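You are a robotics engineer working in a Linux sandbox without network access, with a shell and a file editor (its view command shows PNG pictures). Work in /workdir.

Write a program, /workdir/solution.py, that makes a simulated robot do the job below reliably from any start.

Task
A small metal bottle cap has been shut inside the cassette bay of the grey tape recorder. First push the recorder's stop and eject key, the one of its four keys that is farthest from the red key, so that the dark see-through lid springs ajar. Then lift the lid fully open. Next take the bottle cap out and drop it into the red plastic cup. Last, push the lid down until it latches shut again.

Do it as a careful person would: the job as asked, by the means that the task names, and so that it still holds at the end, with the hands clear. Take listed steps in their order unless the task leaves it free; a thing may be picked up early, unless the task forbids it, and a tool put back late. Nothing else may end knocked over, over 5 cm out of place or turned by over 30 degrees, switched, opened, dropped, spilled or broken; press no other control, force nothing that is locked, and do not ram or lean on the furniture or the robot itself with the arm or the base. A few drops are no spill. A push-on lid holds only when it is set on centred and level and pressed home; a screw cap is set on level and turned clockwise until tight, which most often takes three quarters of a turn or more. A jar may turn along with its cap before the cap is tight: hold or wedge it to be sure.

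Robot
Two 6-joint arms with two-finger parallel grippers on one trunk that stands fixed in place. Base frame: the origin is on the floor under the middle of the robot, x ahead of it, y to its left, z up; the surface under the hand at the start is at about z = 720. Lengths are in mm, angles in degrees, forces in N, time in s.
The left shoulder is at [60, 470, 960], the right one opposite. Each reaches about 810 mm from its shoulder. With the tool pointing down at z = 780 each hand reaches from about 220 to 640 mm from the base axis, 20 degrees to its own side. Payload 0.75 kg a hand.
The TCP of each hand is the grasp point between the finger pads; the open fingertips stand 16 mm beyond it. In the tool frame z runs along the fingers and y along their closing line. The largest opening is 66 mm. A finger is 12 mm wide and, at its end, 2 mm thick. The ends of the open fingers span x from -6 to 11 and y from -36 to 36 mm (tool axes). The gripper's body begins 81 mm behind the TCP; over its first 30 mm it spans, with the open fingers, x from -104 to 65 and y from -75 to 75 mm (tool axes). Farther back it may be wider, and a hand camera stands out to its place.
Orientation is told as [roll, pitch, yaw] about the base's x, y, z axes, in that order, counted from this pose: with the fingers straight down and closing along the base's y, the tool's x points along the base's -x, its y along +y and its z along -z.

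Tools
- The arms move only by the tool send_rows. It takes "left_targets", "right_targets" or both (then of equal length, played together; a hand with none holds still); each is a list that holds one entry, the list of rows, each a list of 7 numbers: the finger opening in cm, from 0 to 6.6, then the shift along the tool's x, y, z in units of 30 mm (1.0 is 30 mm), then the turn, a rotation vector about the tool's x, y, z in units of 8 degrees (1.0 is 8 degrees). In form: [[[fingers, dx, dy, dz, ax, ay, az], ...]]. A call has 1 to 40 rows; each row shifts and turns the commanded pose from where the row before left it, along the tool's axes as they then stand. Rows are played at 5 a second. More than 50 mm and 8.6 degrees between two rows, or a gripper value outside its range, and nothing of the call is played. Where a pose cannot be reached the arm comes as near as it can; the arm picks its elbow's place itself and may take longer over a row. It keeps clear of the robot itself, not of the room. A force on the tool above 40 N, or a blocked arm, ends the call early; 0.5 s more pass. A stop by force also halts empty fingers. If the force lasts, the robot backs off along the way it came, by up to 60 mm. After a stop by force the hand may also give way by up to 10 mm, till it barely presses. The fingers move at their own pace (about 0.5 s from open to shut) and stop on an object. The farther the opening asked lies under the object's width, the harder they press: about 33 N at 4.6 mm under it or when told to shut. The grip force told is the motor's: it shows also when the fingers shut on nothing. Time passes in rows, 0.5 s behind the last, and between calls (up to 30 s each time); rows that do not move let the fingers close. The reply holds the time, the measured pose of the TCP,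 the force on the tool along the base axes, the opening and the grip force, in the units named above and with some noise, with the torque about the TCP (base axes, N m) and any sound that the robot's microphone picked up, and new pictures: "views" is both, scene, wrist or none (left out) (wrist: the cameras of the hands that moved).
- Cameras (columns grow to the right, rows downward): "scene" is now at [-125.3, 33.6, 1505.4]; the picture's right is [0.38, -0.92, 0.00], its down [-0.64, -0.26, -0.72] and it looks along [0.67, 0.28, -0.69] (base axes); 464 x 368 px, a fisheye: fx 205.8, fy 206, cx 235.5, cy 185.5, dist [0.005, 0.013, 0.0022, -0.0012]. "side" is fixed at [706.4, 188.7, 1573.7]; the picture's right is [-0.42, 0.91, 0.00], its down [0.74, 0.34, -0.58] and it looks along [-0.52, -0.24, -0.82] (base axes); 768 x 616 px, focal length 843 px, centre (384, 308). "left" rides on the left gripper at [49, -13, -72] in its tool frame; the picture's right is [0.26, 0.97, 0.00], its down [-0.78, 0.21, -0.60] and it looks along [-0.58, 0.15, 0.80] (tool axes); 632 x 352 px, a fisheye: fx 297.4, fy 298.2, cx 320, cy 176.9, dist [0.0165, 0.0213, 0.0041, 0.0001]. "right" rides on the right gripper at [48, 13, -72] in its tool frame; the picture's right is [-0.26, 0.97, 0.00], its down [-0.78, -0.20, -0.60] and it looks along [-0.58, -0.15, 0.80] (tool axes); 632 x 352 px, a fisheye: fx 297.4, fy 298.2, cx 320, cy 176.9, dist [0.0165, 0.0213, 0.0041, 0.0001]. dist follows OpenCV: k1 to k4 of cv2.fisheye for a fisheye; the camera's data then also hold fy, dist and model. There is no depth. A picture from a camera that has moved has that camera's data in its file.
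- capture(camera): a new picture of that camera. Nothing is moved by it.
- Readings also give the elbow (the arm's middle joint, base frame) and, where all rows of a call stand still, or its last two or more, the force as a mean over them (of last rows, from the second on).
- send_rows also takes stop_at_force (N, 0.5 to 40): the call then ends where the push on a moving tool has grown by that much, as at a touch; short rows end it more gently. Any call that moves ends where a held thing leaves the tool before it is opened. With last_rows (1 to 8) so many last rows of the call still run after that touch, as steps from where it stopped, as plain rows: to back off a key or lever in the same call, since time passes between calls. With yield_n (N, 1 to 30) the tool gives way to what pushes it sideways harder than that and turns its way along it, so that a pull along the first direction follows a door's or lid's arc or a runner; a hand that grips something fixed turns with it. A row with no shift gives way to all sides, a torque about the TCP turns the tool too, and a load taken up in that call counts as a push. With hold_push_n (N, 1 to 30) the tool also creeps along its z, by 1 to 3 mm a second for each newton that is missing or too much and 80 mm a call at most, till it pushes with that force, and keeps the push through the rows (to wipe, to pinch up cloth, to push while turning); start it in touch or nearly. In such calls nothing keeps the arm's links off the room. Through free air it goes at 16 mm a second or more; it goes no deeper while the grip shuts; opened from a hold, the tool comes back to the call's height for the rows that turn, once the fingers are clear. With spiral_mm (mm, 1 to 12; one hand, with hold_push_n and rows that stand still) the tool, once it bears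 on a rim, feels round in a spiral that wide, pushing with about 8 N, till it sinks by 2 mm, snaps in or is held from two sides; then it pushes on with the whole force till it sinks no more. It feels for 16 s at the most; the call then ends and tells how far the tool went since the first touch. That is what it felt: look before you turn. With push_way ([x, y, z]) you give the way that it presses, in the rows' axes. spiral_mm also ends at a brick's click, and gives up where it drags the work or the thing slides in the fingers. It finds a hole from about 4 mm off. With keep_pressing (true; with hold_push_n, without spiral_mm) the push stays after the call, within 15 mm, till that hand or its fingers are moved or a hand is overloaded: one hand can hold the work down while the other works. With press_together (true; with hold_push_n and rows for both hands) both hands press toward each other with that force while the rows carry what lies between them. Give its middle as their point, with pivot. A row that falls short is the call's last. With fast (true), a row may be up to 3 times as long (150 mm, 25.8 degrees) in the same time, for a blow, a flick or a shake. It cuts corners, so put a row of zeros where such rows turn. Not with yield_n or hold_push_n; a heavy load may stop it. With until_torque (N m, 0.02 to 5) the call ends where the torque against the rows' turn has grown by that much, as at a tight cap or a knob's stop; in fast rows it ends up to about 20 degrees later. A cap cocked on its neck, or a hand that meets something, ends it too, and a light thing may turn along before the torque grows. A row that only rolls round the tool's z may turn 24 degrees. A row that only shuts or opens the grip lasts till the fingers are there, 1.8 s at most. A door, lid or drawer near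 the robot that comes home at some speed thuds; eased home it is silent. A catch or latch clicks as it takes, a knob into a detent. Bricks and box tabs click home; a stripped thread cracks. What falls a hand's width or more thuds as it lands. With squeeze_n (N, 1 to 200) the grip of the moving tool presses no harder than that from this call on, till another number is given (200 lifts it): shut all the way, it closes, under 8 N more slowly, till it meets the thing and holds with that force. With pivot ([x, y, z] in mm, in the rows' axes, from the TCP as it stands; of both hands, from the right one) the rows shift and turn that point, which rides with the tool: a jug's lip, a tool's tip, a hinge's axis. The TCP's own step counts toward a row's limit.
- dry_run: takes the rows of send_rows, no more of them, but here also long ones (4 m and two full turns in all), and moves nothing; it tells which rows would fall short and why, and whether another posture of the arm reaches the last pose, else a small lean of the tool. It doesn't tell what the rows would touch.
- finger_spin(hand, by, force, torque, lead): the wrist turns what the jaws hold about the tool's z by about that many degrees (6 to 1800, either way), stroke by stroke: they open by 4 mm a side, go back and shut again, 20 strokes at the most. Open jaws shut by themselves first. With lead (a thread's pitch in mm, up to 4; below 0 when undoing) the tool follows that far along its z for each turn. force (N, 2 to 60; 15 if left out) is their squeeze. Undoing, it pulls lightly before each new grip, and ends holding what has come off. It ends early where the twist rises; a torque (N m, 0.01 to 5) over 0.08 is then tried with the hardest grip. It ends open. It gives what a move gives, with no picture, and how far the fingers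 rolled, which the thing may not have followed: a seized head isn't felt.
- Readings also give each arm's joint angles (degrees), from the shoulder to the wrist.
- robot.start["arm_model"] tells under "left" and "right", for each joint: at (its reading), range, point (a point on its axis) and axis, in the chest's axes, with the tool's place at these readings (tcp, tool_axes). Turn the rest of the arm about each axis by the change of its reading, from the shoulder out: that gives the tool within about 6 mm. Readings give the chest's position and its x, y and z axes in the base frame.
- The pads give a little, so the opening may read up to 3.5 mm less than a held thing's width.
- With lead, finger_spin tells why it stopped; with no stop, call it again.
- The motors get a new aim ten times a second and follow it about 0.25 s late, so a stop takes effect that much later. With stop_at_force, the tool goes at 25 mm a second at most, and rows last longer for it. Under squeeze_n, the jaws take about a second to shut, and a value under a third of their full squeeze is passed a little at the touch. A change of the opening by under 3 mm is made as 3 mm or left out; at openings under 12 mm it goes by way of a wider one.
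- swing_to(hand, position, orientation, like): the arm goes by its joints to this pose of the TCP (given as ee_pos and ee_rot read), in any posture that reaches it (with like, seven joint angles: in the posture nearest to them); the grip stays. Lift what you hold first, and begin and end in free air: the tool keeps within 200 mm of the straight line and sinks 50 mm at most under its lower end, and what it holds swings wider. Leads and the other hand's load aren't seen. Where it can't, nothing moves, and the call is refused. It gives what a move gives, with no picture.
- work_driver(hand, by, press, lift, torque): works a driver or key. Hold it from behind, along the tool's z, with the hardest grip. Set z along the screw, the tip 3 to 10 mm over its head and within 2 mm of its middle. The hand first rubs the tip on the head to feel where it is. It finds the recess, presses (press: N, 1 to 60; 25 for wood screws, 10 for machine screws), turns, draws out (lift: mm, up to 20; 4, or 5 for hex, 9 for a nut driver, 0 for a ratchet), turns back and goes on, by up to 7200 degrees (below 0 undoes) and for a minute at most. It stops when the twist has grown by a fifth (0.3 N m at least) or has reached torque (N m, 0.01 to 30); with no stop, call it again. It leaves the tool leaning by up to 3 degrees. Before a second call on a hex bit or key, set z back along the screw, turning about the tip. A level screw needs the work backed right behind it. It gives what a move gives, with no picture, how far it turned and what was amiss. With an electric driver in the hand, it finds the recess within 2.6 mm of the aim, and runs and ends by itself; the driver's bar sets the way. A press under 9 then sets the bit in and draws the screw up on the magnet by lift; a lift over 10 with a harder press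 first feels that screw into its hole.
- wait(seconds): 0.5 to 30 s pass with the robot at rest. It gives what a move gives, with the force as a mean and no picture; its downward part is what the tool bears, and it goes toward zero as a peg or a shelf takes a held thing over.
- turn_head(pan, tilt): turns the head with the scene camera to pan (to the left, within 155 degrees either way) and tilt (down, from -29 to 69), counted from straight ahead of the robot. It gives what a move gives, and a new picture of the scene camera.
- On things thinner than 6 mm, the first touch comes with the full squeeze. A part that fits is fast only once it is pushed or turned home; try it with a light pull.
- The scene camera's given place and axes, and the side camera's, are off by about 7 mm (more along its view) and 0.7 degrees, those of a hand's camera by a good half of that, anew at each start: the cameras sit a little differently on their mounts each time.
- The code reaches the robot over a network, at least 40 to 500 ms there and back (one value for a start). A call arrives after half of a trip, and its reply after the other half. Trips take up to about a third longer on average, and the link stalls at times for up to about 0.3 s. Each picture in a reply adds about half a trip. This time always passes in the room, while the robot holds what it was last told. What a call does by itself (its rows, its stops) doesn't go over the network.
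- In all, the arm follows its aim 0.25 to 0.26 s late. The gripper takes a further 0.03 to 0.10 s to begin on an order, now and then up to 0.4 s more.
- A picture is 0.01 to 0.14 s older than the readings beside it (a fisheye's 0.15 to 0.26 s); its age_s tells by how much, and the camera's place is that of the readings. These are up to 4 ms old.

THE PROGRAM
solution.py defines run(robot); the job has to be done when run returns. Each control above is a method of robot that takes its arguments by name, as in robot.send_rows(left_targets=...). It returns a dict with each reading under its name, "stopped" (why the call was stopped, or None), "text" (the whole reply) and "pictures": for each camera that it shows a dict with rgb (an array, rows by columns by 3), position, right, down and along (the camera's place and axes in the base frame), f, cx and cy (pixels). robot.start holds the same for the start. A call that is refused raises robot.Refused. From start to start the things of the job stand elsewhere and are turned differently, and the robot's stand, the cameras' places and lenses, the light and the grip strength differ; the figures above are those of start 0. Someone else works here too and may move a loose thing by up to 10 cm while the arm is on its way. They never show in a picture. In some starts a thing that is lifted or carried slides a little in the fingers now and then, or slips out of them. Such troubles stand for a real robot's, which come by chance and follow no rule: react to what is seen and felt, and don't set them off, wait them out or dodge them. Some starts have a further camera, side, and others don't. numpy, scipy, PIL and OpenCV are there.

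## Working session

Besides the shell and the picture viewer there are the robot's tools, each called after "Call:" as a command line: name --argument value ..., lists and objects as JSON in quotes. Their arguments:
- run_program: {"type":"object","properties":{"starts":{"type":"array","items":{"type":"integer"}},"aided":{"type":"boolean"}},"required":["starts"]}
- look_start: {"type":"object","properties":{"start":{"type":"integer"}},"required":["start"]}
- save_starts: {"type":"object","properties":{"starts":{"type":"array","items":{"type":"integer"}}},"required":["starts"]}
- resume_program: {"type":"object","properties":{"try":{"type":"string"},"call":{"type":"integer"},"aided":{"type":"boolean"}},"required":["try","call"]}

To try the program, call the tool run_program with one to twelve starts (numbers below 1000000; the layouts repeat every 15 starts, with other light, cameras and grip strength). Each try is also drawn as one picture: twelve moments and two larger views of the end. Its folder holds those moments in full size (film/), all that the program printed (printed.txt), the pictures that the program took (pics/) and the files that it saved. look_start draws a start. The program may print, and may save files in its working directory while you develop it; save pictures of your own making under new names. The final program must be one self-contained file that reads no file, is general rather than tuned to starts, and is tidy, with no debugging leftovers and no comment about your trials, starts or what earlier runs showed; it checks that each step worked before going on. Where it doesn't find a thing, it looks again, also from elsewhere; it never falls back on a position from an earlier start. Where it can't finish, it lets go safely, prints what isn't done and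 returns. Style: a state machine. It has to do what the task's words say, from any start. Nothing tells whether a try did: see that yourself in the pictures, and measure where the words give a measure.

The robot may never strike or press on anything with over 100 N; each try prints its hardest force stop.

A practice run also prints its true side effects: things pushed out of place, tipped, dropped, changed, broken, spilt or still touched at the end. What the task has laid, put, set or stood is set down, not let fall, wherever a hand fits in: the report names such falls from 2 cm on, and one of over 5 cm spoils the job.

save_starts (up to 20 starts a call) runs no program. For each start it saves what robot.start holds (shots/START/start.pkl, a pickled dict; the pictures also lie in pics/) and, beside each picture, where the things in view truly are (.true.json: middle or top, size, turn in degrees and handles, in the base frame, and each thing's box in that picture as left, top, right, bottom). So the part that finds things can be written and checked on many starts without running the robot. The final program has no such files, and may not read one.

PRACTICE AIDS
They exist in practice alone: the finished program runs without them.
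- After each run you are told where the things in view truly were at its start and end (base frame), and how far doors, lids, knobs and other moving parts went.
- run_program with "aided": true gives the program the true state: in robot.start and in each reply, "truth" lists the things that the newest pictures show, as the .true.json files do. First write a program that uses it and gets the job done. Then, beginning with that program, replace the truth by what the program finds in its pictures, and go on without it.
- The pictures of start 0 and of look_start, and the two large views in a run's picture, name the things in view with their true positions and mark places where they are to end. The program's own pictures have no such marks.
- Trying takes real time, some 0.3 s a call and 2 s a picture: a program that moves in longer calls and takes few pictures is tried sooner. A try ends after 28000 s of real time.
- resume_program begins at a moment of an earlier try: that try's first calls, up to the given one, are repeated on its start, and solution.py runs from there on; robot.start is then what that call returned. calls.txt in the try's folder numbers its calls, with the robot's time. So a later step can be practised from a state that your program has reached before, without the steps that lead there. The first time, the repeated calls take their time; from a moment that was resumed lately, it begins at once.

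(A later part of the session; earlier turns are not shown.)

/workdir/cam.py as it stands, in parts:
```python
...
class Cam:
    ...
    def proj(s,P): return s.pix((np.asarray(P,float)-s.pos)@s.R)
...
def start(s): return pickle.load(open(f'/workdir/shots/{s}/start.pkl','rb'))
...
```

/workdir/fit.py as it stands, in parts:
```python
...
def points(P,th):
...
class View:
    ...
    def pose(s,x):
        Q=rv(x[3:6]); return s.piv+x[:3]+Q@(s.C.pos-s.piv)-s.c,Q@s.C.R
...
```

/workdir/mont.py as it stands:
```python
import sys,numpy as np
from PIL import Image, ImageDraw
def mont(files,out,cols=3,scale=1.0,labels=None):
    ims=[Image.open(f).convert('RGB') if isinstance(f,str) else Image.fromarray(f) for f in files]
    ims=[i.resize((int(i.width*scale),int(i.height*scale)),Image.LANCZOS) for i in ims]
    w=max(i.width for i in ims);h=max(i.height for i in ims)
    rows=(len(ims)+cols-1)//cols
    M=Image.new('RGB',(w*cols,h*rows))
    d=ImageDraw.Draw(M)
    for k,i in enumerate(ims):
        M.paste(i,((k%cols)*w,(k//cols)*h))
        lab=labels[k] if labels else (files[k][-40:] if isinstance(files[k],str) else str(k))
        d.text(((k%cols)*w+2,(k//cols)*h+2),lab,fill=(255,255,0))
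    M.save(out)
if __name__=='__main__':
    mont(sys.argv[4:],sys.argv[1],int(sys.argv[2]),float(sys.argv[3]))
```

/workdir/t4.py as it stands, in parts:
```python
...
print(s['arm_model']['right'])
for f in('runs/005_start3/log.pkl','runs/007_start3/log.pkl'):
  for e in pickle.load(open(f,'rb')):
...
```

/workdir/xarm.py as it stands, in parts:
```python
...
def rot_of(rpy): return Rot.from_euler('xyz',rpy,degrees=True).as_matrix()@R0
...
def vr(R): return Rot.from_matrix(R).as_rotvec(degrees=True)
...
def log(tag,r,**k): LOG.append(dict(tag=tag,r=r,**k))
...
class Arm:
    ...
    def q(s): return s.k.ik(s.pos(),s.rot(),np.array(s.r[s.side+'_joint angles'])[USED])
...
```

View /workdir/v/a.png

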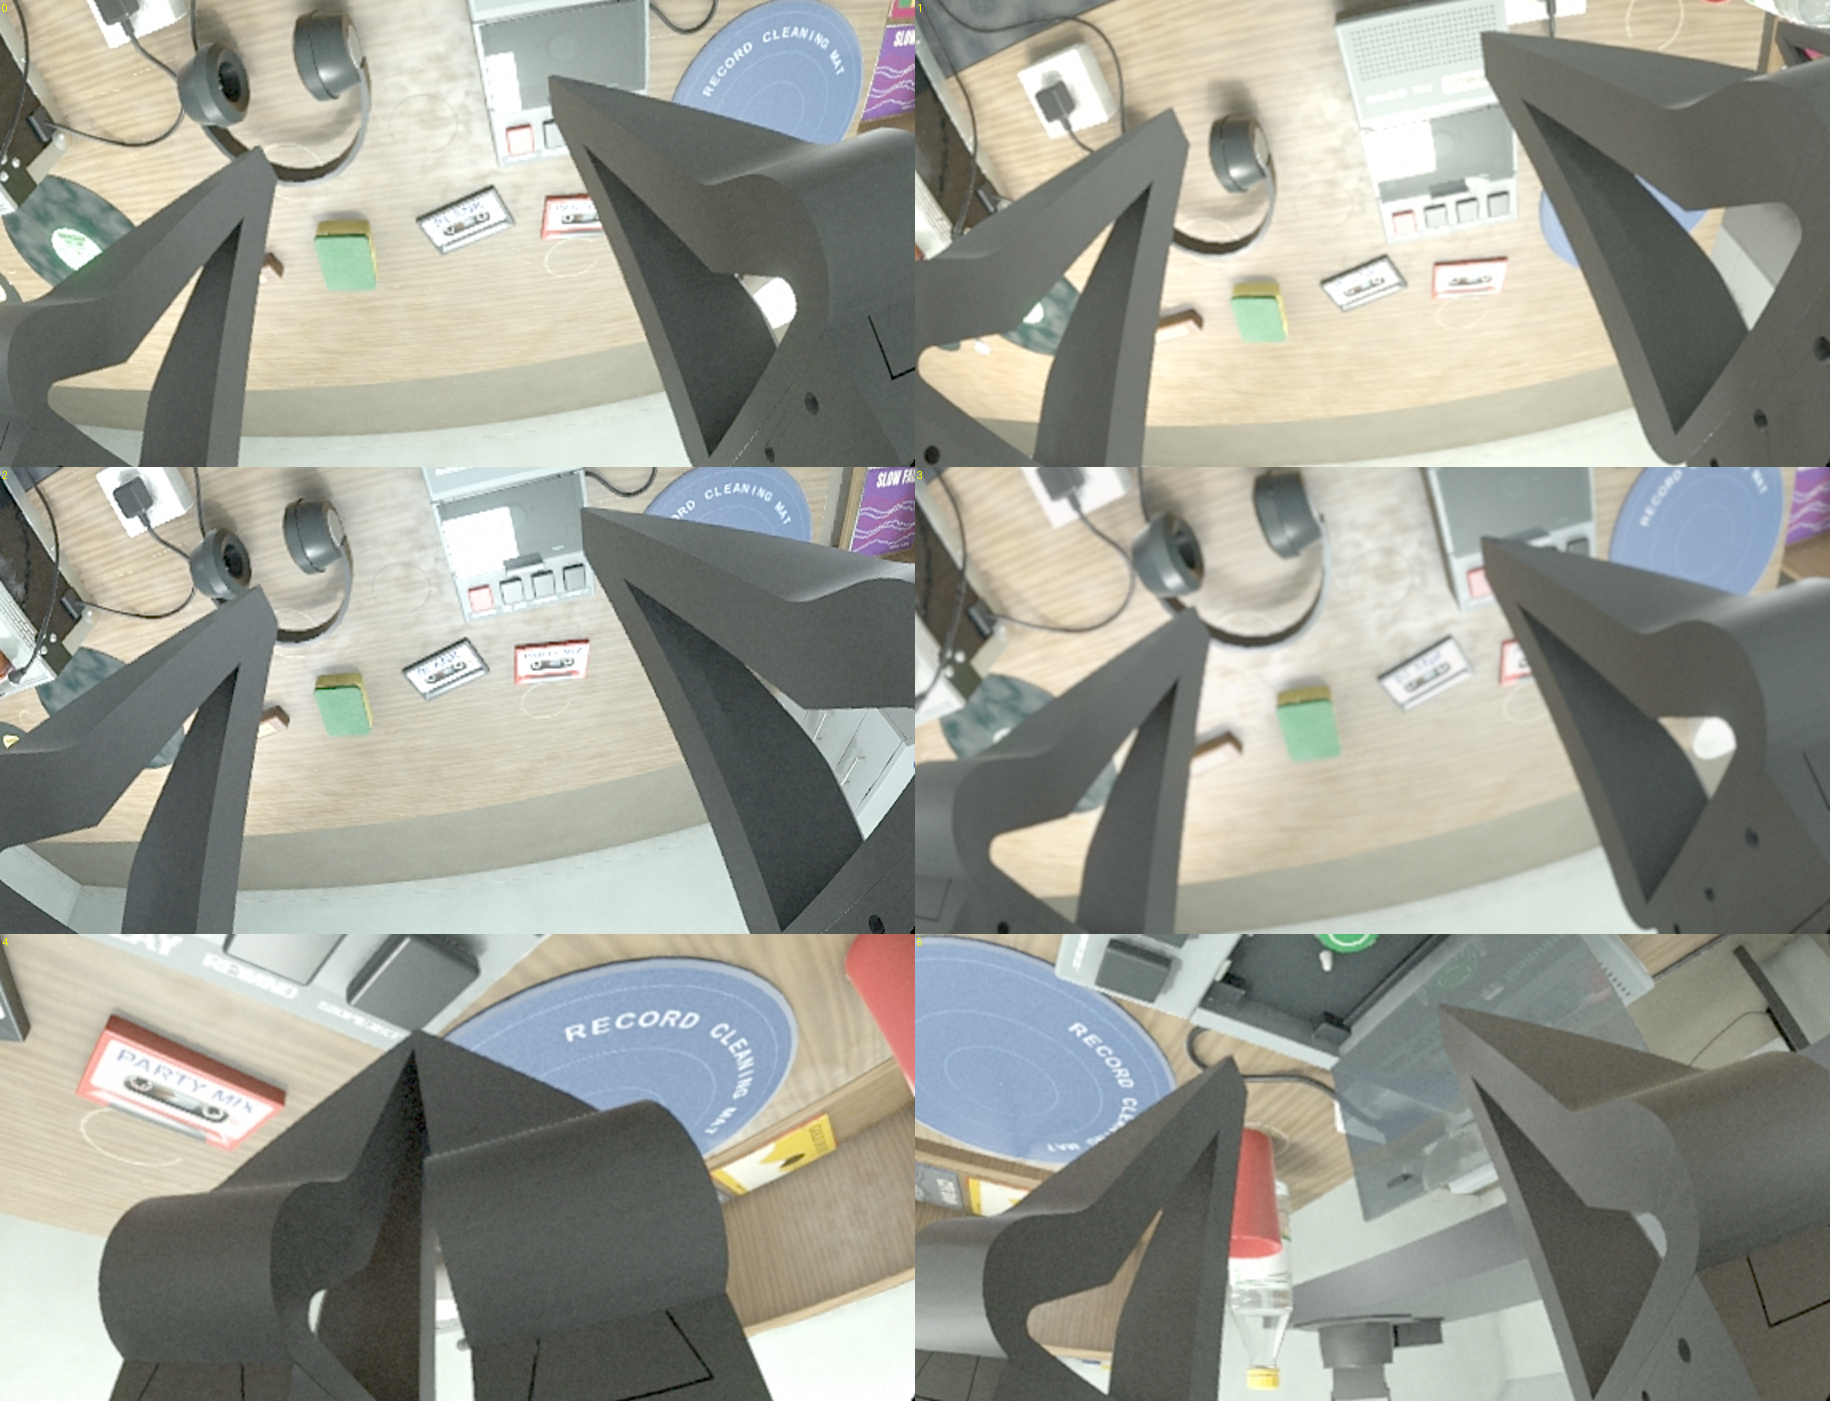

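```bash
cd /workdir; cat > t7.py <<'EOF'
from cam import *
from xarm import *
for s in range(20):
    st=start(s); o=[]
    for side in('right','left'):
        C=Cam(st['pictures'][side]); R=rot_of(st[side+'_ee_rot']); p=np.array(st[side+'_ee_pos'])
        o+=[((C.pos-p)@R).round(1),vr(R.T@C.R).round(1)]
    print(s,*o,C.f,C.c,st['right_gripper_width'])
print({k:v for k,v in st['pictures']['right'].items() if k!='rgb'})
print({k:v for k,v in st['pictures']['side'].items() if k!='rgb'})
print(st.keys())
EOF
python3 t7.py
```

```text
0 [ 48.6  12.7 -73.2] [-25.6 -33.4 100.8] [ 49.  -12.5 -72. ] [-31.  -24.   72.4] [297.4 298.2] [320.  176.9] 66.0
1 [ 48.4  12.9 -73.2] [-25.8 -33.2 100.7] [ 48.4 -12.7 -72.4] [-31.1 -23.9  72.3] [297.4 298.2] [320.  176.9] 66.0
2 [ 48.8  12.8 -73. ] [-25.7 -33.6 100.9] [ 48.5 -12.6 -72.5] [-31.1 -24.2  72.5] [297.4 298.2] [320.  176.9] 66.1
3 [ 48.5  13.2 -73.6] [-25.7 -33.3 100.9] [ 47.9 -12.6 -72.2] [-31.2 -23.9  72.5] [297.4 298.2] [320.  176.9] 66.1
4 [ 47.8  12.8 -73.2] [-25.7 -33.4 100.8] [ 48.4 -12.9 -72.4] [-31.1 -24.   72.4] [297.4 298.2] [320.  176.9] 65.9
5 [ 48.3  13.  -73.2] [-25.6 -33.4 100.8] [ 48.2 -12.9 -72.4] [-31.1 -23.9  72.5] [297.4 298.2] [320.  176.9] 65.9
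6 [ 48.1  13.1 -73.6] [-25.6 -33.4 100.8] [ 48.1 -12.9 -72.5] [-31.2 -24.1  72.4] [297.4 298.2] [320.  176.9] 65.9
7 [ 48.4  13.1 -73.6] [-25.8 -33.4 100.8] [ 47.9 -12.9 -72.4] [-31.2 -24.   72.6] [297.4 298.2] [320.  176.9] 66.0
8 [ 48.3  12.8 -73.2] [-25.8 -33.5 100.8] [ 48.1 -12.5 -72.3] [-31.2 -24.1  72.3] [297.4 298.2] [320.  176.9] 65.9
9 [ 48.4  12.9 -73.3] [-25.6 -33.4 100.8] [ 48.  -13.1 -72.1] [-31.1 -24.   72.4] [297.4 298.2] [320.  176.9] 65.9
10 [ 47.9  13.1 -73.5] [-25.7 -33.3 100.7] [ 48.3 -13.5 -72.3] [-31.1 -23.9  72.3] [297.4 298.2] [320.  176.9] 66.1
11 [ 48.4  12.9 -73.1] [-25.7 -33.3 100.9] [ 48.6 -13.3 -72.3] [-31.2 -24.   72.5] [297.4 298.2] [320.  176.9] 66.0
12 [ 48.3  13.1 -73.3] [-25.6 -33.5 100.9] [ 48.1 -13.1 -72.3] [-31.  -24.   72.5] [297.4 298.2] [320.  176.9] 65.9
13 [ 48.   12.5 -73.3] [-25.7 -33.4 100.8] [ 48.5 -13.2 -72.3] [-31.2 -24.   72.6] [297.4 298.2] [320.  176.9] 65.9
14 [ 48.1  12.7 -73.2] [-25.6 -33.2 101. ] [ 48.5 -13.1 -72.4] [-31.1 -23.9  72.6] [297.4 298.2] [320.  176.9] 66.1
15 [ 48.   12.7 -73.6] [-25.7 -33.4 100.8] [ 48.6 -13.1 -72.5] [-31.2 -24.   72.4] [297.4 298.2] [320.  176.9] 66.0
16 [ 48.6  12.8 -73.3] [-25.7 -33.5 100.7] [ 48.1 -12.5 -72.4] [-31.1 -24.   72.4] [297.4 298.2] [320.  176.9] 66.0
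17 [ 48.2  13.  -73. ] [-25.8 -33.4 100.8] [ 48.2 -12.9 -72.5] [-31.2 -24.   72.5] [297.4 298.2] [320.  176.9] 65.9
18 [ 48.3  12.9 -73.4] [-25.7 -33.3 100.8] [ 48.7 -12.5 -72.4] [-31.2 -23.9  72.4] [297.4 298.2] [320.  176.9] 66.0
19 [ 48.6  12.9 -73.4] [-25.7 -33.5 100.8] [ 48.  -12.4 -72.5] [-31.1 -24.1  72.5] [297.4 298.2] [320.  176.9] 65.9
{'position': array([ 242.6, -188.9, 1200.5]), 'right': array([ 0.255 ,  0.9669, -0.0103]), 'down': array([ 0.7775, -0.1987,  0.5966]), 'along': array([ 0.5748, -0.1602, -0.8025]), 'f': 297.4, 'cx': 320.0, 'cy': 176.9, 'fy': 298.2, 'dist': array([0.0165, 0.0213, 0.0041, 0.0001]), 'model': 'fisheye', 'age_s': 0.191}
{'position': array([-180.4, -394.8, 1346.1]), 'right': array([ 0.6601, -0.7512,  0.    ]), 'down': array([-0.3876, -0.3406, -0.8566]), 'along': array([ 0.6435,  0.5654, -0.516 ]), 'f': 846.2, 'cx': 384.0, 'cy': 308.0, 'age_s': 0.058}
dict_keys(['stopped', 'text', 't', 'left_ee_pos', 'left_ee_rot', 'left_contact_force', 'left_moment', 'left_gripper_width', 'left_finger_force', 'left_joint angles', 'left_elbow', 'right_ee_pos', 'right_ee_rot', 'right_contact_force', 'right_moment', 'right_gripper_width', 'right_finger_force', 'right_joint angles', 'right_elbow', 'chest position', 'chest axes', 'head pan, tilt', 'pictures', 'arm_model'])
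```

```bash
mkdir -p /workdir/src; cd /workdir; cat > src/a_geom.py <<'EOF'
import cv2
import numpy as np
from scipy.spatial.transform import Rotation

UP = np.array([0.0, 0.0, 1.0])
TOOL_DOWN = np.diag([-1.0, 1.0, -1.0])


# ---------------------------------------------------------------- geometry

def turn(vector):
    """Rotation matrix of a rotation vector in degrees."""
    return Rotation.from_rotvec(vector, degrees=True).as_matrix()


def turn_vector(matrix):
    return Rotation.from_matrix(matrix).as_rotvec(degrees=True)


def heading(azimuth):
    return np.array([np.cos(np.radians(azimuth)), np.sin(np.radians(azimuth)), 0.0])


def azimuth_of(vector):
    return np.degrees(np.arctan2(vector[1], vector[0]))


def unit(vectors):
    return vectors / np.maximum(np.linalg.norm(vectors, axis=-1, keepdims=True), 1e-9)


class Pose:
    """A place and three axes; pose(points) maps its own coordinates outward."""

    def __init__(self, place=(0, 0, 0), axes=np.eye(3)):
        self.place, self.axes = np.array(place, float), np.array(axes, float)

    def __call__(self, points):
        return np.asarray(points, float) @ self.axes.T + self.place

    def __mul__(self, other):
        return Pose(self(other.place), self.axes @ other.axes)

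    def inverse(self):
        return Pose(-self.place @ self.axes, self.axes.T)

    def shifted(self, shift):
        return Pose(self.place + shift, self.axes)

    def way_to(self, other, step, turn_step):
        """Evenly spaced poses up to and including the other one."""
        shift, swing = other.place - self.place, turn_vector(self.axes.T @ other.axes)
        count = int(np.ceil(max(np.linalg.norm(shift) / step, np.linalg.norm(swing) / turn_step, 1e-6)))
        return [Pose(self.place + shift * k / count, self.axes @ turn(swing * k / count))
                for k in range(1, count + 1)]


def hand_at(tip, lean=0.0, toward=0.0, yaw=0.0):
    """TCP pose with the fingertips at tip and the fingers leaning toward an azimuth."""
    axes = turn(heading(toward - 90) * lean) @ turn(UP * yaw) @ TOOL_DOWN
    return Pose(np.asarray(tip, float) - 16 * axes[:, 2], axes)
EOF
cat > src/b_pic.py <<'EOF'


# ---------------------------------------------------------------- pictures

class Picture:
    """A camera picture with its lens model and its edge maps."""
    DIRECTIONS = 12
    MARGIN = 64

    def __init__(self, data):
        self.rgb = np.asarray(data["rgb"], np.uint8)
        axes = np.array([data["right"], data["down"], data["along"]], float).T
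        self.pose = Pose(data["position"], Rotation.from_matrix(axes).as_matrix())
        self.focal = np.array([data["f"], data.get("fy", data["f"])], float)
        self.centre = np.array([data["cx"], data["cy"]], float)
        self.dist = np.array(data["dist"], float) if data.get("model") == "fisheye" else None
        self.hidden = np.zeros(self.rgb.shape[:2], bool)
        logs = np.log(self.rgb.astype(np.float32) + 25)
        red, green, blue = logs.transpose(2, 0, 1)
        planes = np.dstack([logs.mean(2), 1.5 * (red - blue), 1.5 * green - 0.75 * (red + blue)])
        planes = cv2.GaussianBlur(planes, (0, 0), 0.9)
        self.slopes = [cv2.Sobel(planes, cv2.CV_32F, 1 - k, k) / 8 for k in (0, 1)]
        self.maps = {}

    def bend(self, angle):
        square = angle * angle
        k = self.dist
        return 1 + square * (k[0] + square * (k[1] + square * (k[2] + square * k[3])))

    def pixels(self, points):
        """Pixels of points given in the camera's own axes."""
        radius = np.maximum(np.hypot(points[..., 0], points[..., 1]), 1e-9)
        angle = np.arctan2(radius, points[..., 2])
        spread = np.tan(np.minimum(angle, 1.5)) if self.dist is None else angle * self.bend(angle)
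        return points[..., :2] * (spread / radius)[..., None] * self.focal + self.centre

    def rays(self, pixels):
        """Unit rays of pixels, in the camera's own axes."""
        flat = (np.asarray(pixels, float) - self.centre) / self.focal
        spread = np.linalg.norm(flat, axis=-1, keepdims=True)
        angle = np.arctan(spread)
        if self.dist is not None:
            for _ in range(10):
                angle = spread / self.bend(angle)
        return np.concatenate([unit(flat) * np.sin(angle), np.cos(angle)], -1)

    def shows(self, pixels):
        height, width = self.hidden.shape
        column, row = np.moveaxis(np.round(pixels).astype(int), -1, 0)
        inside = (column > 2) & (column < width - 3) & (row > 2) & (row < height - 3)
        return inside & ~self.hidden[row.clip(0, height - 1), column.clip(0, width - 1)]

    @staticmethod
    def sample(image, pixels):
        pixels = pixels.astype(np.float32)
        return cv2.remap(image, pixels[..., 0], pixels[..., 1], cv2.INTER_LINEAR)

    @staticmethod
    def edge_strength(slope_x, slope_y, normal_x, normal_y):
        across = np.linalg.norm(slope_x * normal_x + slope_y * normal_y, axis=-1)
        along = np.linalg.norm(slope_x * normal_y - slope_y * normal_x, axis=-1)
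        return np.maximum(across - 1.5 * along, 0)

    def edge_map(self, index):
        """Padded map of how much more each place looks like an edge of one direction than its surroundings."""
        if index not in self.maps:
            angle = np.pi * index / self.DIRECTIONS
            edge = self.edge_strength(*self.slopes, np.float32(np.cos(angle)), np.float32(np.sin(angle)))
            edge = cv2.GaussianBlur(edge / (edge + 0.03), (0, 0), 1.3)
            edge = (edge - cv2.blur(edge, (21, 21))) * ~self.hidden
            self.maps[index] = np.pad(edge, self.MARGIN)
        return self.maps[index]

    def shift_scores(self, pixels, normals, reach):
        """Summed edge evidence for every whole-pixel shift of the given edge points."""
        total = np.zeros((2 * reach + 1,) * 2, np.float32)
        bins = np.round(np.arctan2(normals[:, 1], normals[:, 0]) / np.pi * self.DIRECTIONS).astype(int)
        corners = np.round(pixels).astype(int) + self.MARGIN - reach
        for (column, row), index in zip(corners, bins % self.DIRECTIONS):
            window = self.edge_map(index)[max(row, 0):row + len(total), max(column, 0):column + len(total)]
            if window.shape == total.shape:
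                total += window
        return total

    def nearest_edges(self, pixels, normals, spread):
        """Offset along each normal to the likeliest edge, and the weight of that edge."""
        offsets = np.arange(-2.5 * spread - 1, 2.5 * spread + 1.01, 0.25)
        probes = pixels[:, None] + normals[:, None] * offsets[:, None]
        edge = self.edge_strength(*(self.sample(slope, probes) for slope in self.slopes),
                                  normals[:, None, :1], normals[:, None, 1:])
        peak = (edge >= np.roll(edge, 1, 1)) & (edge > np.roll(edge, -1, 1))
        peak[:, [0, -1]] = False
        weight = peak * edge / (edge + 0.03) * np.exp(-0.5 * (offsets / spread) ** 2)
        return offsets[weight.argmax(1)], weight.max(1)
EOF
cat > t8.py <<'EOF'
import pickle,sys
exec(open('src/a_geom.py').read()+open('src/b_pic.py').read())
from cam import start
from xarm import rot_of
from mont import mont
np.set_printoptions(suppress=True,linewidth=200,precision=2)
def finger_edges(w,P):
    a,xf,xn,tn,t0,ti,tf=P
    X=[];D=[]
    for s in(-1,1):
        for p,q,n in(((-a,ti,16),(-xf,tf,-30),24),((-a,ti,16),(a,ti,16),6),((a,t0,16),(xn,tn,-15),20)):
            p=np.array([p[0],s*(w/2+p[1]),p[2]]);q=np.array([q[0],s*(w/2+q[1]),q[2]])
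            X.append(p+(q-p)*((np.arange(n)+1)/(n+1))[:,None]);D.append(np.tile(unit(q-p),(n,1)))
    return np.vstack(X),np.vstack(D)
P=np.array([6,26,18,12,2,0,0.])
def item(pic,st,side):
    pc=Picture(pic); T=Pose(st[side+'_ee_pos'],rot_of(st[side+'_ee_rot']))
    return dict(pc=pc,M=T.inverse()*pc.pose,w=st[side+'_gripper_width'])
groups=[]
for s in range(20):
    st=start(s)
    for side in('right','left'): groups.append(dict(items=[item(st['pictures'][side],st,side)],x=np.zeros(6),name=f'{s}{side}'))
for f in('runs/005_start3/log.pkl','runs/007_start3/log.pkl'):
    for e in pickle.load(open(f,'rb')):
        if 'state' in e and 'right' in e['r']['pictures'] and e['tag'] in('s','look','a') and e['state']['right_gripper_width']>40 or e['tag']=='overkey' and 'state' in e:
            groups[6]['items'].append(item(e['r']['pictures']['right'],e['state'],'right'))
print([i['w'] for i in groups[6]['items']])
def uv(it,x,P):
    X,D=finger_edges(it['w'],P); C=Pose(it['M'].place+x[:3],turn(x[3:])@it['M'].axes).inverse()
    u=it['pc'].pixels(C(X)); t=unit(it['pc'].pixels(C(X+D*.5))-u); n=np.c_[-t[:,1],t[:,0]]
    keep=np.ones(len(u),bool)
    if it['w']<20: keep[:30]=keep[50:80]=False
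    return u[keep],n[keep]
for g in groups:
    it=g['items'][0]; best=(-1,0)
    g1=np.arange(-10,10.1,1.25)
    C=np.stack(np.meshgrid(g1,g1,g1),-1).reshape(-1,3)
    X,D=finger_edges(it['w'],P); n=uv(it,g['x'],P)[1]; b=np.round(np.arctan2(n[:,1],n[:,0])/np.pi*12).astype(int)%12
    U=np.round(it['pc'].pixels((X[None]-it['M'].place-C[:,None])@it['M'].axes)).astype(int)+64
    maps=np.array([cv2.GaussianBlur(it['pc'].edge_map(k),(0,0),1.5) for k in range(12)])
    sc=maps[b[None],U[...,1].clip(0,479),U[...,0].clip(0,759)].mean(1); g['x'][:3]=C[sc.argmax()]
pr=1/np.array([3,3,3,.4,.4,.4])**2
for sig in(5,4,3,3,2,2,2,1.5,1.5,1,1,1,1):
    n=7+6*len(groups); H=np.zeros((n,n)); b=np.zeros(n); H[:7,:7]+=np.eye(7)*.05; ws=[]
    for k,g in enumerate(groups):
        idx=np.r_[:7,7+6*k:13+6*k]
        for it in g['items']:
            u,nr=uv(it,g['x'],P); o,w=it['pc'].nearest_edges(u,nr,sig); z=np.r_[P,g['x']]
            J=np.stack([((uv(it,(z+d)[7:],(z+d)[:7])[0]-u)*nr).sum(1)/.01 for d in np.eye(13)*.01],1); W=w/sig**2*.3
            H[np.ix_(idx,idx)]+=J.T@(J*W[:,None]); b[idx]+=J.T@(W*o); it['s']=w.mean()
        H[idx[7:],idx[7:]]+=pr; b[idx[7:]]-=pr*g['x']
    d=np.linalg.solve(H,b); P+=d[:7]
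    for k,g in enumerate(groups): g['x']+=d[7+6*k:13+6*k]
    print(sig,P,np.mean([g['items'][0]['s'] for g in groups]))
for g in groups: print(g['name'],g['x'],round(g['items'][0]['s'],2))
A=np.array([g['x'] for g in groups]); print(A[::2].mean(0),A[1::2].mean(0),A.std(0)); print([round(i['s'],2) for i in groups[6]['items']])
ims=[]
for g,it in[(groups[10],groups[10]['items'][0]),(groups[29],groups[29]['items'][0]),(groups[6],groups[6]['items'][2]),(groups[6],groups[6]['items'][9])]:
    im=cv2.resize((255*(it['pc'].rgb/255)**.6).astype(np.uint8),None,fx=2.5,fy=2.5,interpolation=cv2.INTER_CUBIC)
    for u in uv(it,g['x'],P)[0]: cv2.circle(im,tuple(np.round((u+.5)*2.5-.5).astype(int)),1,(255,0,0),-1)
    ims.append(im[150:,350:1300])
mont(ims,'v/a.png',2)
EOF
python3 t8.py
```

```text
[66.1, 66.1, 0.0, 0.0, 45.2, 45.2, 45.2, 43.7, 45.2]
5 [ 8.3  18.92 20.11  2.03 -4.24 -0.41 -1.43] 0.46062837000001017
4 [ 8.83 17.16 20.79  0.01 -3.78 -0.22 -1.21] 0.40901707332145937
3 [ 9.09 17.56 20.93 -0.19 -3.01 -0.2  -0.5 ] 0.37972282208877695
3 [ 9.28 19.11 20.97 -0.4  -2.66 -0.2   0.66] 0.40340078195017987
2 [ 9.37 21.13 20.9  -0.58 -2.4  -0.19  1.79] 0.35896216831117383
2 [ 9.47 23.17 20.9  -0.9  -2.13 -0.17  2.99] 0.37502030084443894
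2 [ 9.54 24.69 20.92 -1.09 -1.82 -0.15  3.87] 0.38295592140225365
1.5 [ 9.57 25.41 20.89 -1.2  -1.56 -0.12  4.23] 0.3556797172734378
1.5 [ 9.62 25.66 20.87 -1.24 -1.42 -0.08  4.37] 0.3610221416410583
1 [ 9.6  25.82 20.79 -1.26 -1.35 -0.07  4.41] 0.3204371341874398
1 [ 9.6  25.86 20.74 -1.29 -1.31 -0.07  4.43] 0.3267653624304005
1 [ 9.6  25.91 20.71 -1.29 -1.3  -0.08  4.45] 0.3303753181458486
1 [ 9.59 25.89 20.67 -1.31 -1.29 -0.09  4.43] 0.3335418499085889
0right [-4.89  3.73 -7.21 -0.02 -0.22  0.04] 0.42
0left [-2.64 -1.58 -1.86 -0.   -0.19  0.09] 0.22
1right [ 1.19 -3.48  4.59  0.38  0.23 -0.35] 0.44
1left [-2.62 -3.87  0.3   0.03  0.02  0.13] 0.46
2right [-3.02  3.75  0.43 -0.13 -0.12 -0.02] 0.33
2left [-5.69  3.78 -0.86 -0.11 -0.11 -0.03] 0.16
3right [ 4.41 -3.75 -6.55 -0.    0.08  0.02] 0.31
3left [-7.76 -1.76 -3.92  0.23 -0.19 -0.3 ] 0.34
4right [-5.8  -0.69 -4.95 -0.14 -0.45  0.21] 0.57
4left [-2.65  5.59 -1.33 -0.12 -0.16 -0.14] 0.22
5right [-4.68 -2.19 -3.56  0.05 -0.13  0.1 ] 0.14
5left [-5.5   0.42  2.64  0.13 -0.08 -0.12] 0.41
6right [-7.75 -2.21 -5.25  0.19 -0.14 -0.07] 0.52
6left [-1.92 -2.48  1.91  0.17  0.03 -0.16] 0.3
7right [-5.63  6.22 -6.47 -0.23 -0.22  0.15] 0.43
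7left [-1.15  5.22 -3.58 -0.29 -0.11 -0.06] 0.24
8right [-3.22  6.   -0.72 -0.18  0.05 -0.23] 0.37
8left [ 3.07  1.81 -0.85  0.12  0.04 -0.28] 0.21
9right [-7.86  9.49 -1.88 -0.22 -0.18 -0.15] 0.4
9left [-4.28  2.68  0.85 -0.01 -0.11 -0.09] 0.12
10right [-1.9   5.91  2.15 -0.15  0.   -0.2 ] 0.3
10left [-7.92  4.54  1.21 -0.24 -0.09 -0.09] 0.5
11right [-3.96  1.03 -2.08  0.13 -0.06 -0.17] 0.51
11left [-0.13  7.3   1.51 -0.17 -0.02 -0.13] 0.36
12right [ 4.16  6.06 -0.34 -0.2   0.03 -0.09] 0.36
12left [-0.67  0.15  1.31 -0.    0.04  0.01] 0.17
13right [-5.61  5.64  0.32 -0.12 -0.16 -0.37] 0.33
13left [ 1.22  3.68 -0.33  0.17 -0.07 -0.41] 0.28
14right [ 5.45  3.85  1.64 -0.17 -0.01 -0.02] 0.4
14left [-3.65 -8.02 -3.59  0.22 -0.17  0.05] 0.46
15right [-7.03  1.3   2.24 -0.01 -0.19 -0.11] 0.43
15left [ 2.09  2.58  2.38  0.08  0.03 -0.21] 0.2
16right [-1.62 -4.8   1.12  0.04  0.02 -0.09] 0.4
16left [ 0.69  2.69  2.02  0.14 -0.02 -0.08] 0.52
17right [ 4.26  3.91  2.09 -0.21  0.04 -0.01] 0.28
17left [ 3.92  3.47  0.79 -0.09  0.08 -0.08] 0.34
18right [-8.73 -0.5   1.48 -0.   -0.19 -0.17] 0.34
18left [-7.03  6.61 -3.03 -0.24 -0.22 -0.01] 0.17
19right [ 0.98 -5.16 -0.49  0.15  0.02  0.07] 0.1
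19left [ 1.07  1.06 -0.64  0.21  0.01 -0.27] 0.26
[-2.56  1.71 -1.17 -0.04 -0.08 -0.07] [-2.08  1.69 -0.25  0.01 -0.06 -0.11] [3.96 3.98 2.81 0.16 0.12 0.14]
[np.float64(0.31), np.float64(0.28), np.float64(0.45), np.float64(0.28), np.float64(0.26), np.float64(0.26), np.float64(0.25), np.float64(0.3), np.float64(0.29)]Traceback (most recent call last):
  File "/workdir/t8.py", line 58, in <module>
    for g,it in[(groups[10],groups[10]['items'][0]),(groups[29],groups[29]['items'][0]),(groups[6],groups[6]['items'][2]),(groups[6],groups[6]['items'][9])]:
                                                                                                                                     ~~~~~~~~~~~~~~~~~~^^^
IndexError: list index out of range
```

View /workdir/v/a.png

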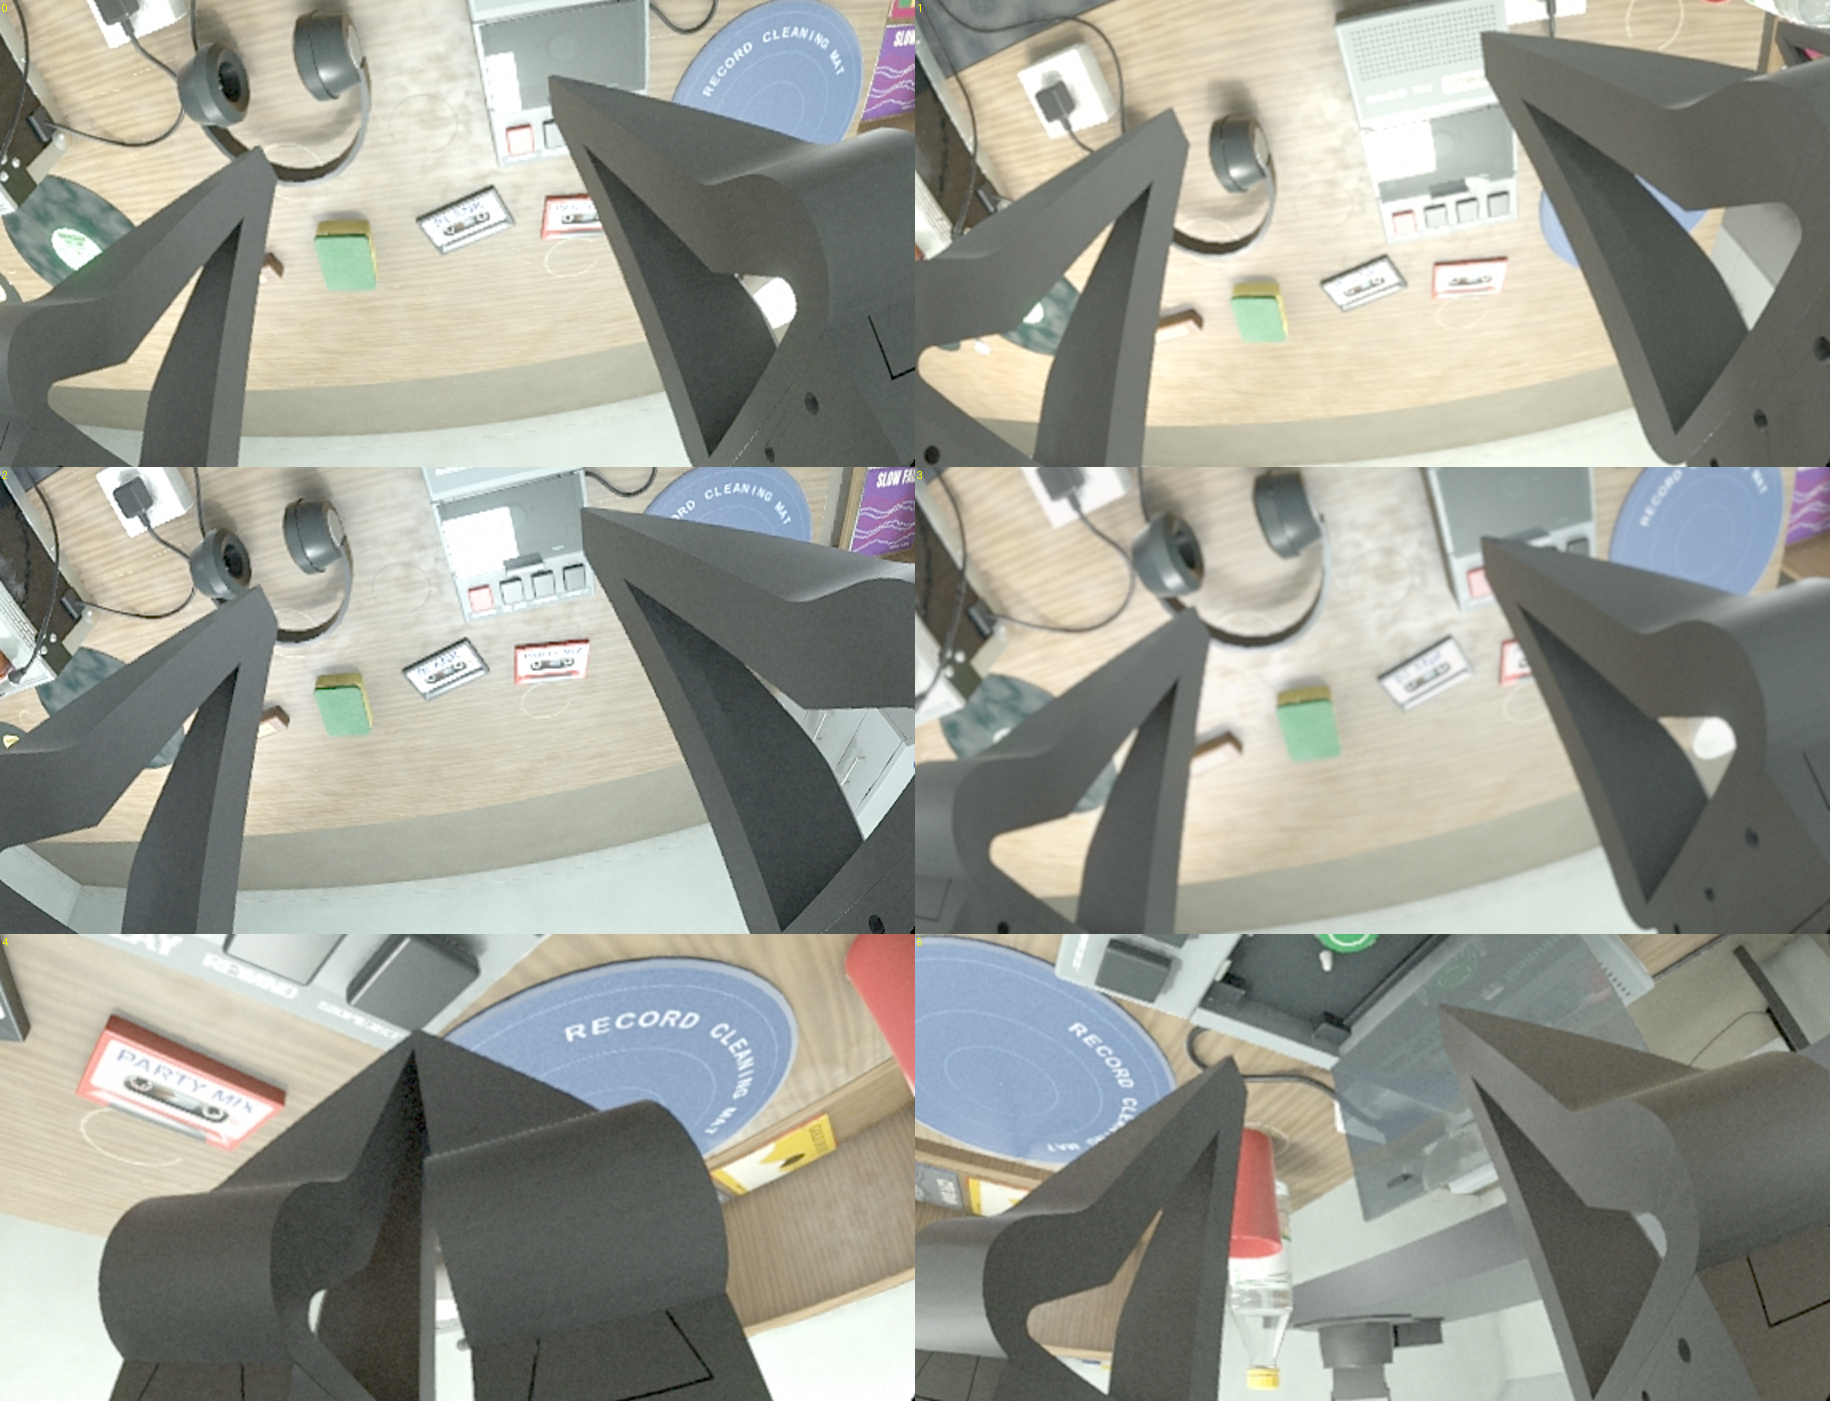

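```bash
cd /workdir; cat > t9.py <<'EOF'
exec(open('src/a_geom.py').read()+open('src/b_pic.py').read())
from cam import start
from xarm import rot_of
from scipy.optimize import least_squares
np.set_printoptions(suppress=True,linewidth=200,precision=2)
st=start(0); pc=Picture(st['pictures']['right']); M=Pose(st['right_ee_pos'],rot_of(st['right_ee_rot'])).inverse()*pc.pose
def u(p,o): return (np.array(p,float)-o)/1.6+60
D=[(0,66,[u(p,(0,0)) for p in[(261,146),(276,181),(240,466),(60,292),(550,76),(552,112),(703,466),(832,145)]]),
(1,66,[u(p,(915,0)) for p in[(1172,109),(1189,146),(1140,466),(985,246),(1484,32),(1486,72),(1655,445),(1760,74)]]),
(2,66,[u(p,(0,467)) for p in[(260,585),(277,622),(232,933),(50,735),(583,507),(584,548),(750,933),(880,567)]]),
(3,66,[u(p,(915,467)) for p in[(1194,609),(1210,641),(1175,933),(1005,750),(1482,537),(1484,572),(1630,912),(1750,597)]]),
(4,45.2,[u(p,(915,934)) for p in[(1231,1056),(1249,1088),(1222,1400),(1005,1212),(1441,1005),(1443,1042),(1580,1400),(1700,1070)]]),
(4,0,[u(p,(0,934)) for p in[(417,1030),(0,0),(0,0),(213,1190),(417,1030),(0,0),(0,0),(600,1109)]])]
def res(z):
    a,b,xf,xn,tn,t0,ti,tf=z[:8]; r=[]
    for g,w,U in D:
        C=Pose(M.place+z[8+3*g:11+3*g],M.axes).inverse()
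        for s,V in((-1,U[:4]),(1,U[4:])):
            A=C([a,s*(w/2+t0),16]);B=C([b,s*(w/2+ti),16]);F=C([-xf,s*(w/2+tf),-30]);N=C([xn,s*(w/2+tn),-15])
            r+=list(pc.pixels(A)-V[0])+[300*unit(np.cross(A,N))@pc.rays(V[3])]
            if w: r+=list(pc.pixels(B)-V[1])+[300*unit(np.cross(B,F))@pc.rays(V[2])]
    return np.r_[r,z[8:]/3,z[6:8]*2]
o=least_squares(res,np.r_[6,-6,26,18,12,0,0,0,np.zeros(15)]); print(o.x[:8],o.x[8:].reshape(-1,3),o.fun)
EOF
python3 t9.py
```

```text
[ 9.69  1.05 15.34 14.36 16.27 -0.61 -1.13  3.3 ] [[ 3.77  2.11  1.79]
 [-5.06 -1.84  3.43]
 [-4.17 -2.99  6.58]
 [ 4.48 -1.79 -0.22]
 [ 0.99 -2.33  2.99]] [-0.37 -0.55 -0.58  1.14 -3.56 -1.56  2.68 -0.41 -1.92  2.72  0.29 -3.33  0.38  0.77 -6.32  1.14 -1.52  0.69  0.88  1.17 -2.69  0.92  1.56 -0.55 -0.03  1.06 -2.61  1.05 -0.89  0.44 -0.99  1.62  0.18
 -0.69  1.81  1.4   0.07 -1.9  -3.13  0.49 -3.01 -0.71  1.97  0.61 -3.69  1.6   1.52 -0.79 -0.39 -0.77  3.08 -1.36 -0.08 -2.5  -0.45  0.09 -0.66  0.47  0.87 -1.93  2.09 -0.95  1.89 -1.59 -0.07  3.83
  1.26  0.7   0.6  -1.69 -0.61  1.14 -1.39 -1.    2.19  1.49 -0.6  -0.07  0.33 -0.78  1.   -2.26  6.59]
```

```bash
cd /workdir; ls runs/006_start1/pics/*side.png; python3 - <<'EOF'
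import cv2,glob,numpy as np,pickle
from cam import *
from xarm import *
from mont import mont
L=[e for e in pickle.load(open('runs/006_start1/log.pkl','rb')) if 'state' in e]
ims=[]
for e in L:
    C=Cam(e['r']['pictures']['side']); p=np.array(e['state']['right_ee_pos']); R=rot_of(e['state']['right_ee_rot'])
    c=C.proj(p-30*R[:,2]).astype(int); a=np.pad(C.rgb,((200,200),(200,200),(0,0)))[c[1]+200-110:c[1]+200+110,c[0]+200-110:c[0]+200+110]
    a=cv2.resize((255*(a/255)**.55).astype(np.uint8),None,fx=2.8,fy=2.8,interpolation=cv2.INTER_CUBIC)
    o=C.proj(p)
    for k,col in((0,(255,0,0)),(1,(0,255,0)),(2,(0,0,255))):
        q=C.proj(p+R[:,k]*16); cv2.line(a,tuple(((o-c+110.5)*2.8).astype(int)),tuple(((q-c+110.5)*2.8).astype(int)),col,1)
    ims.append(a)
mont(ims,'v/a.png',3)
EOF
```

```text
runs/006_start1/pics/000_side.png
runs/006_start1/pics/005_side.png
runs/006_start1/pics/007_side.png
runs/006_start1/pics/010_side.png
runs/006_start1/pics/012_side.png
runs/006_start1/pics/015_side.png
runs/006_start1/pics/017_side.png
```

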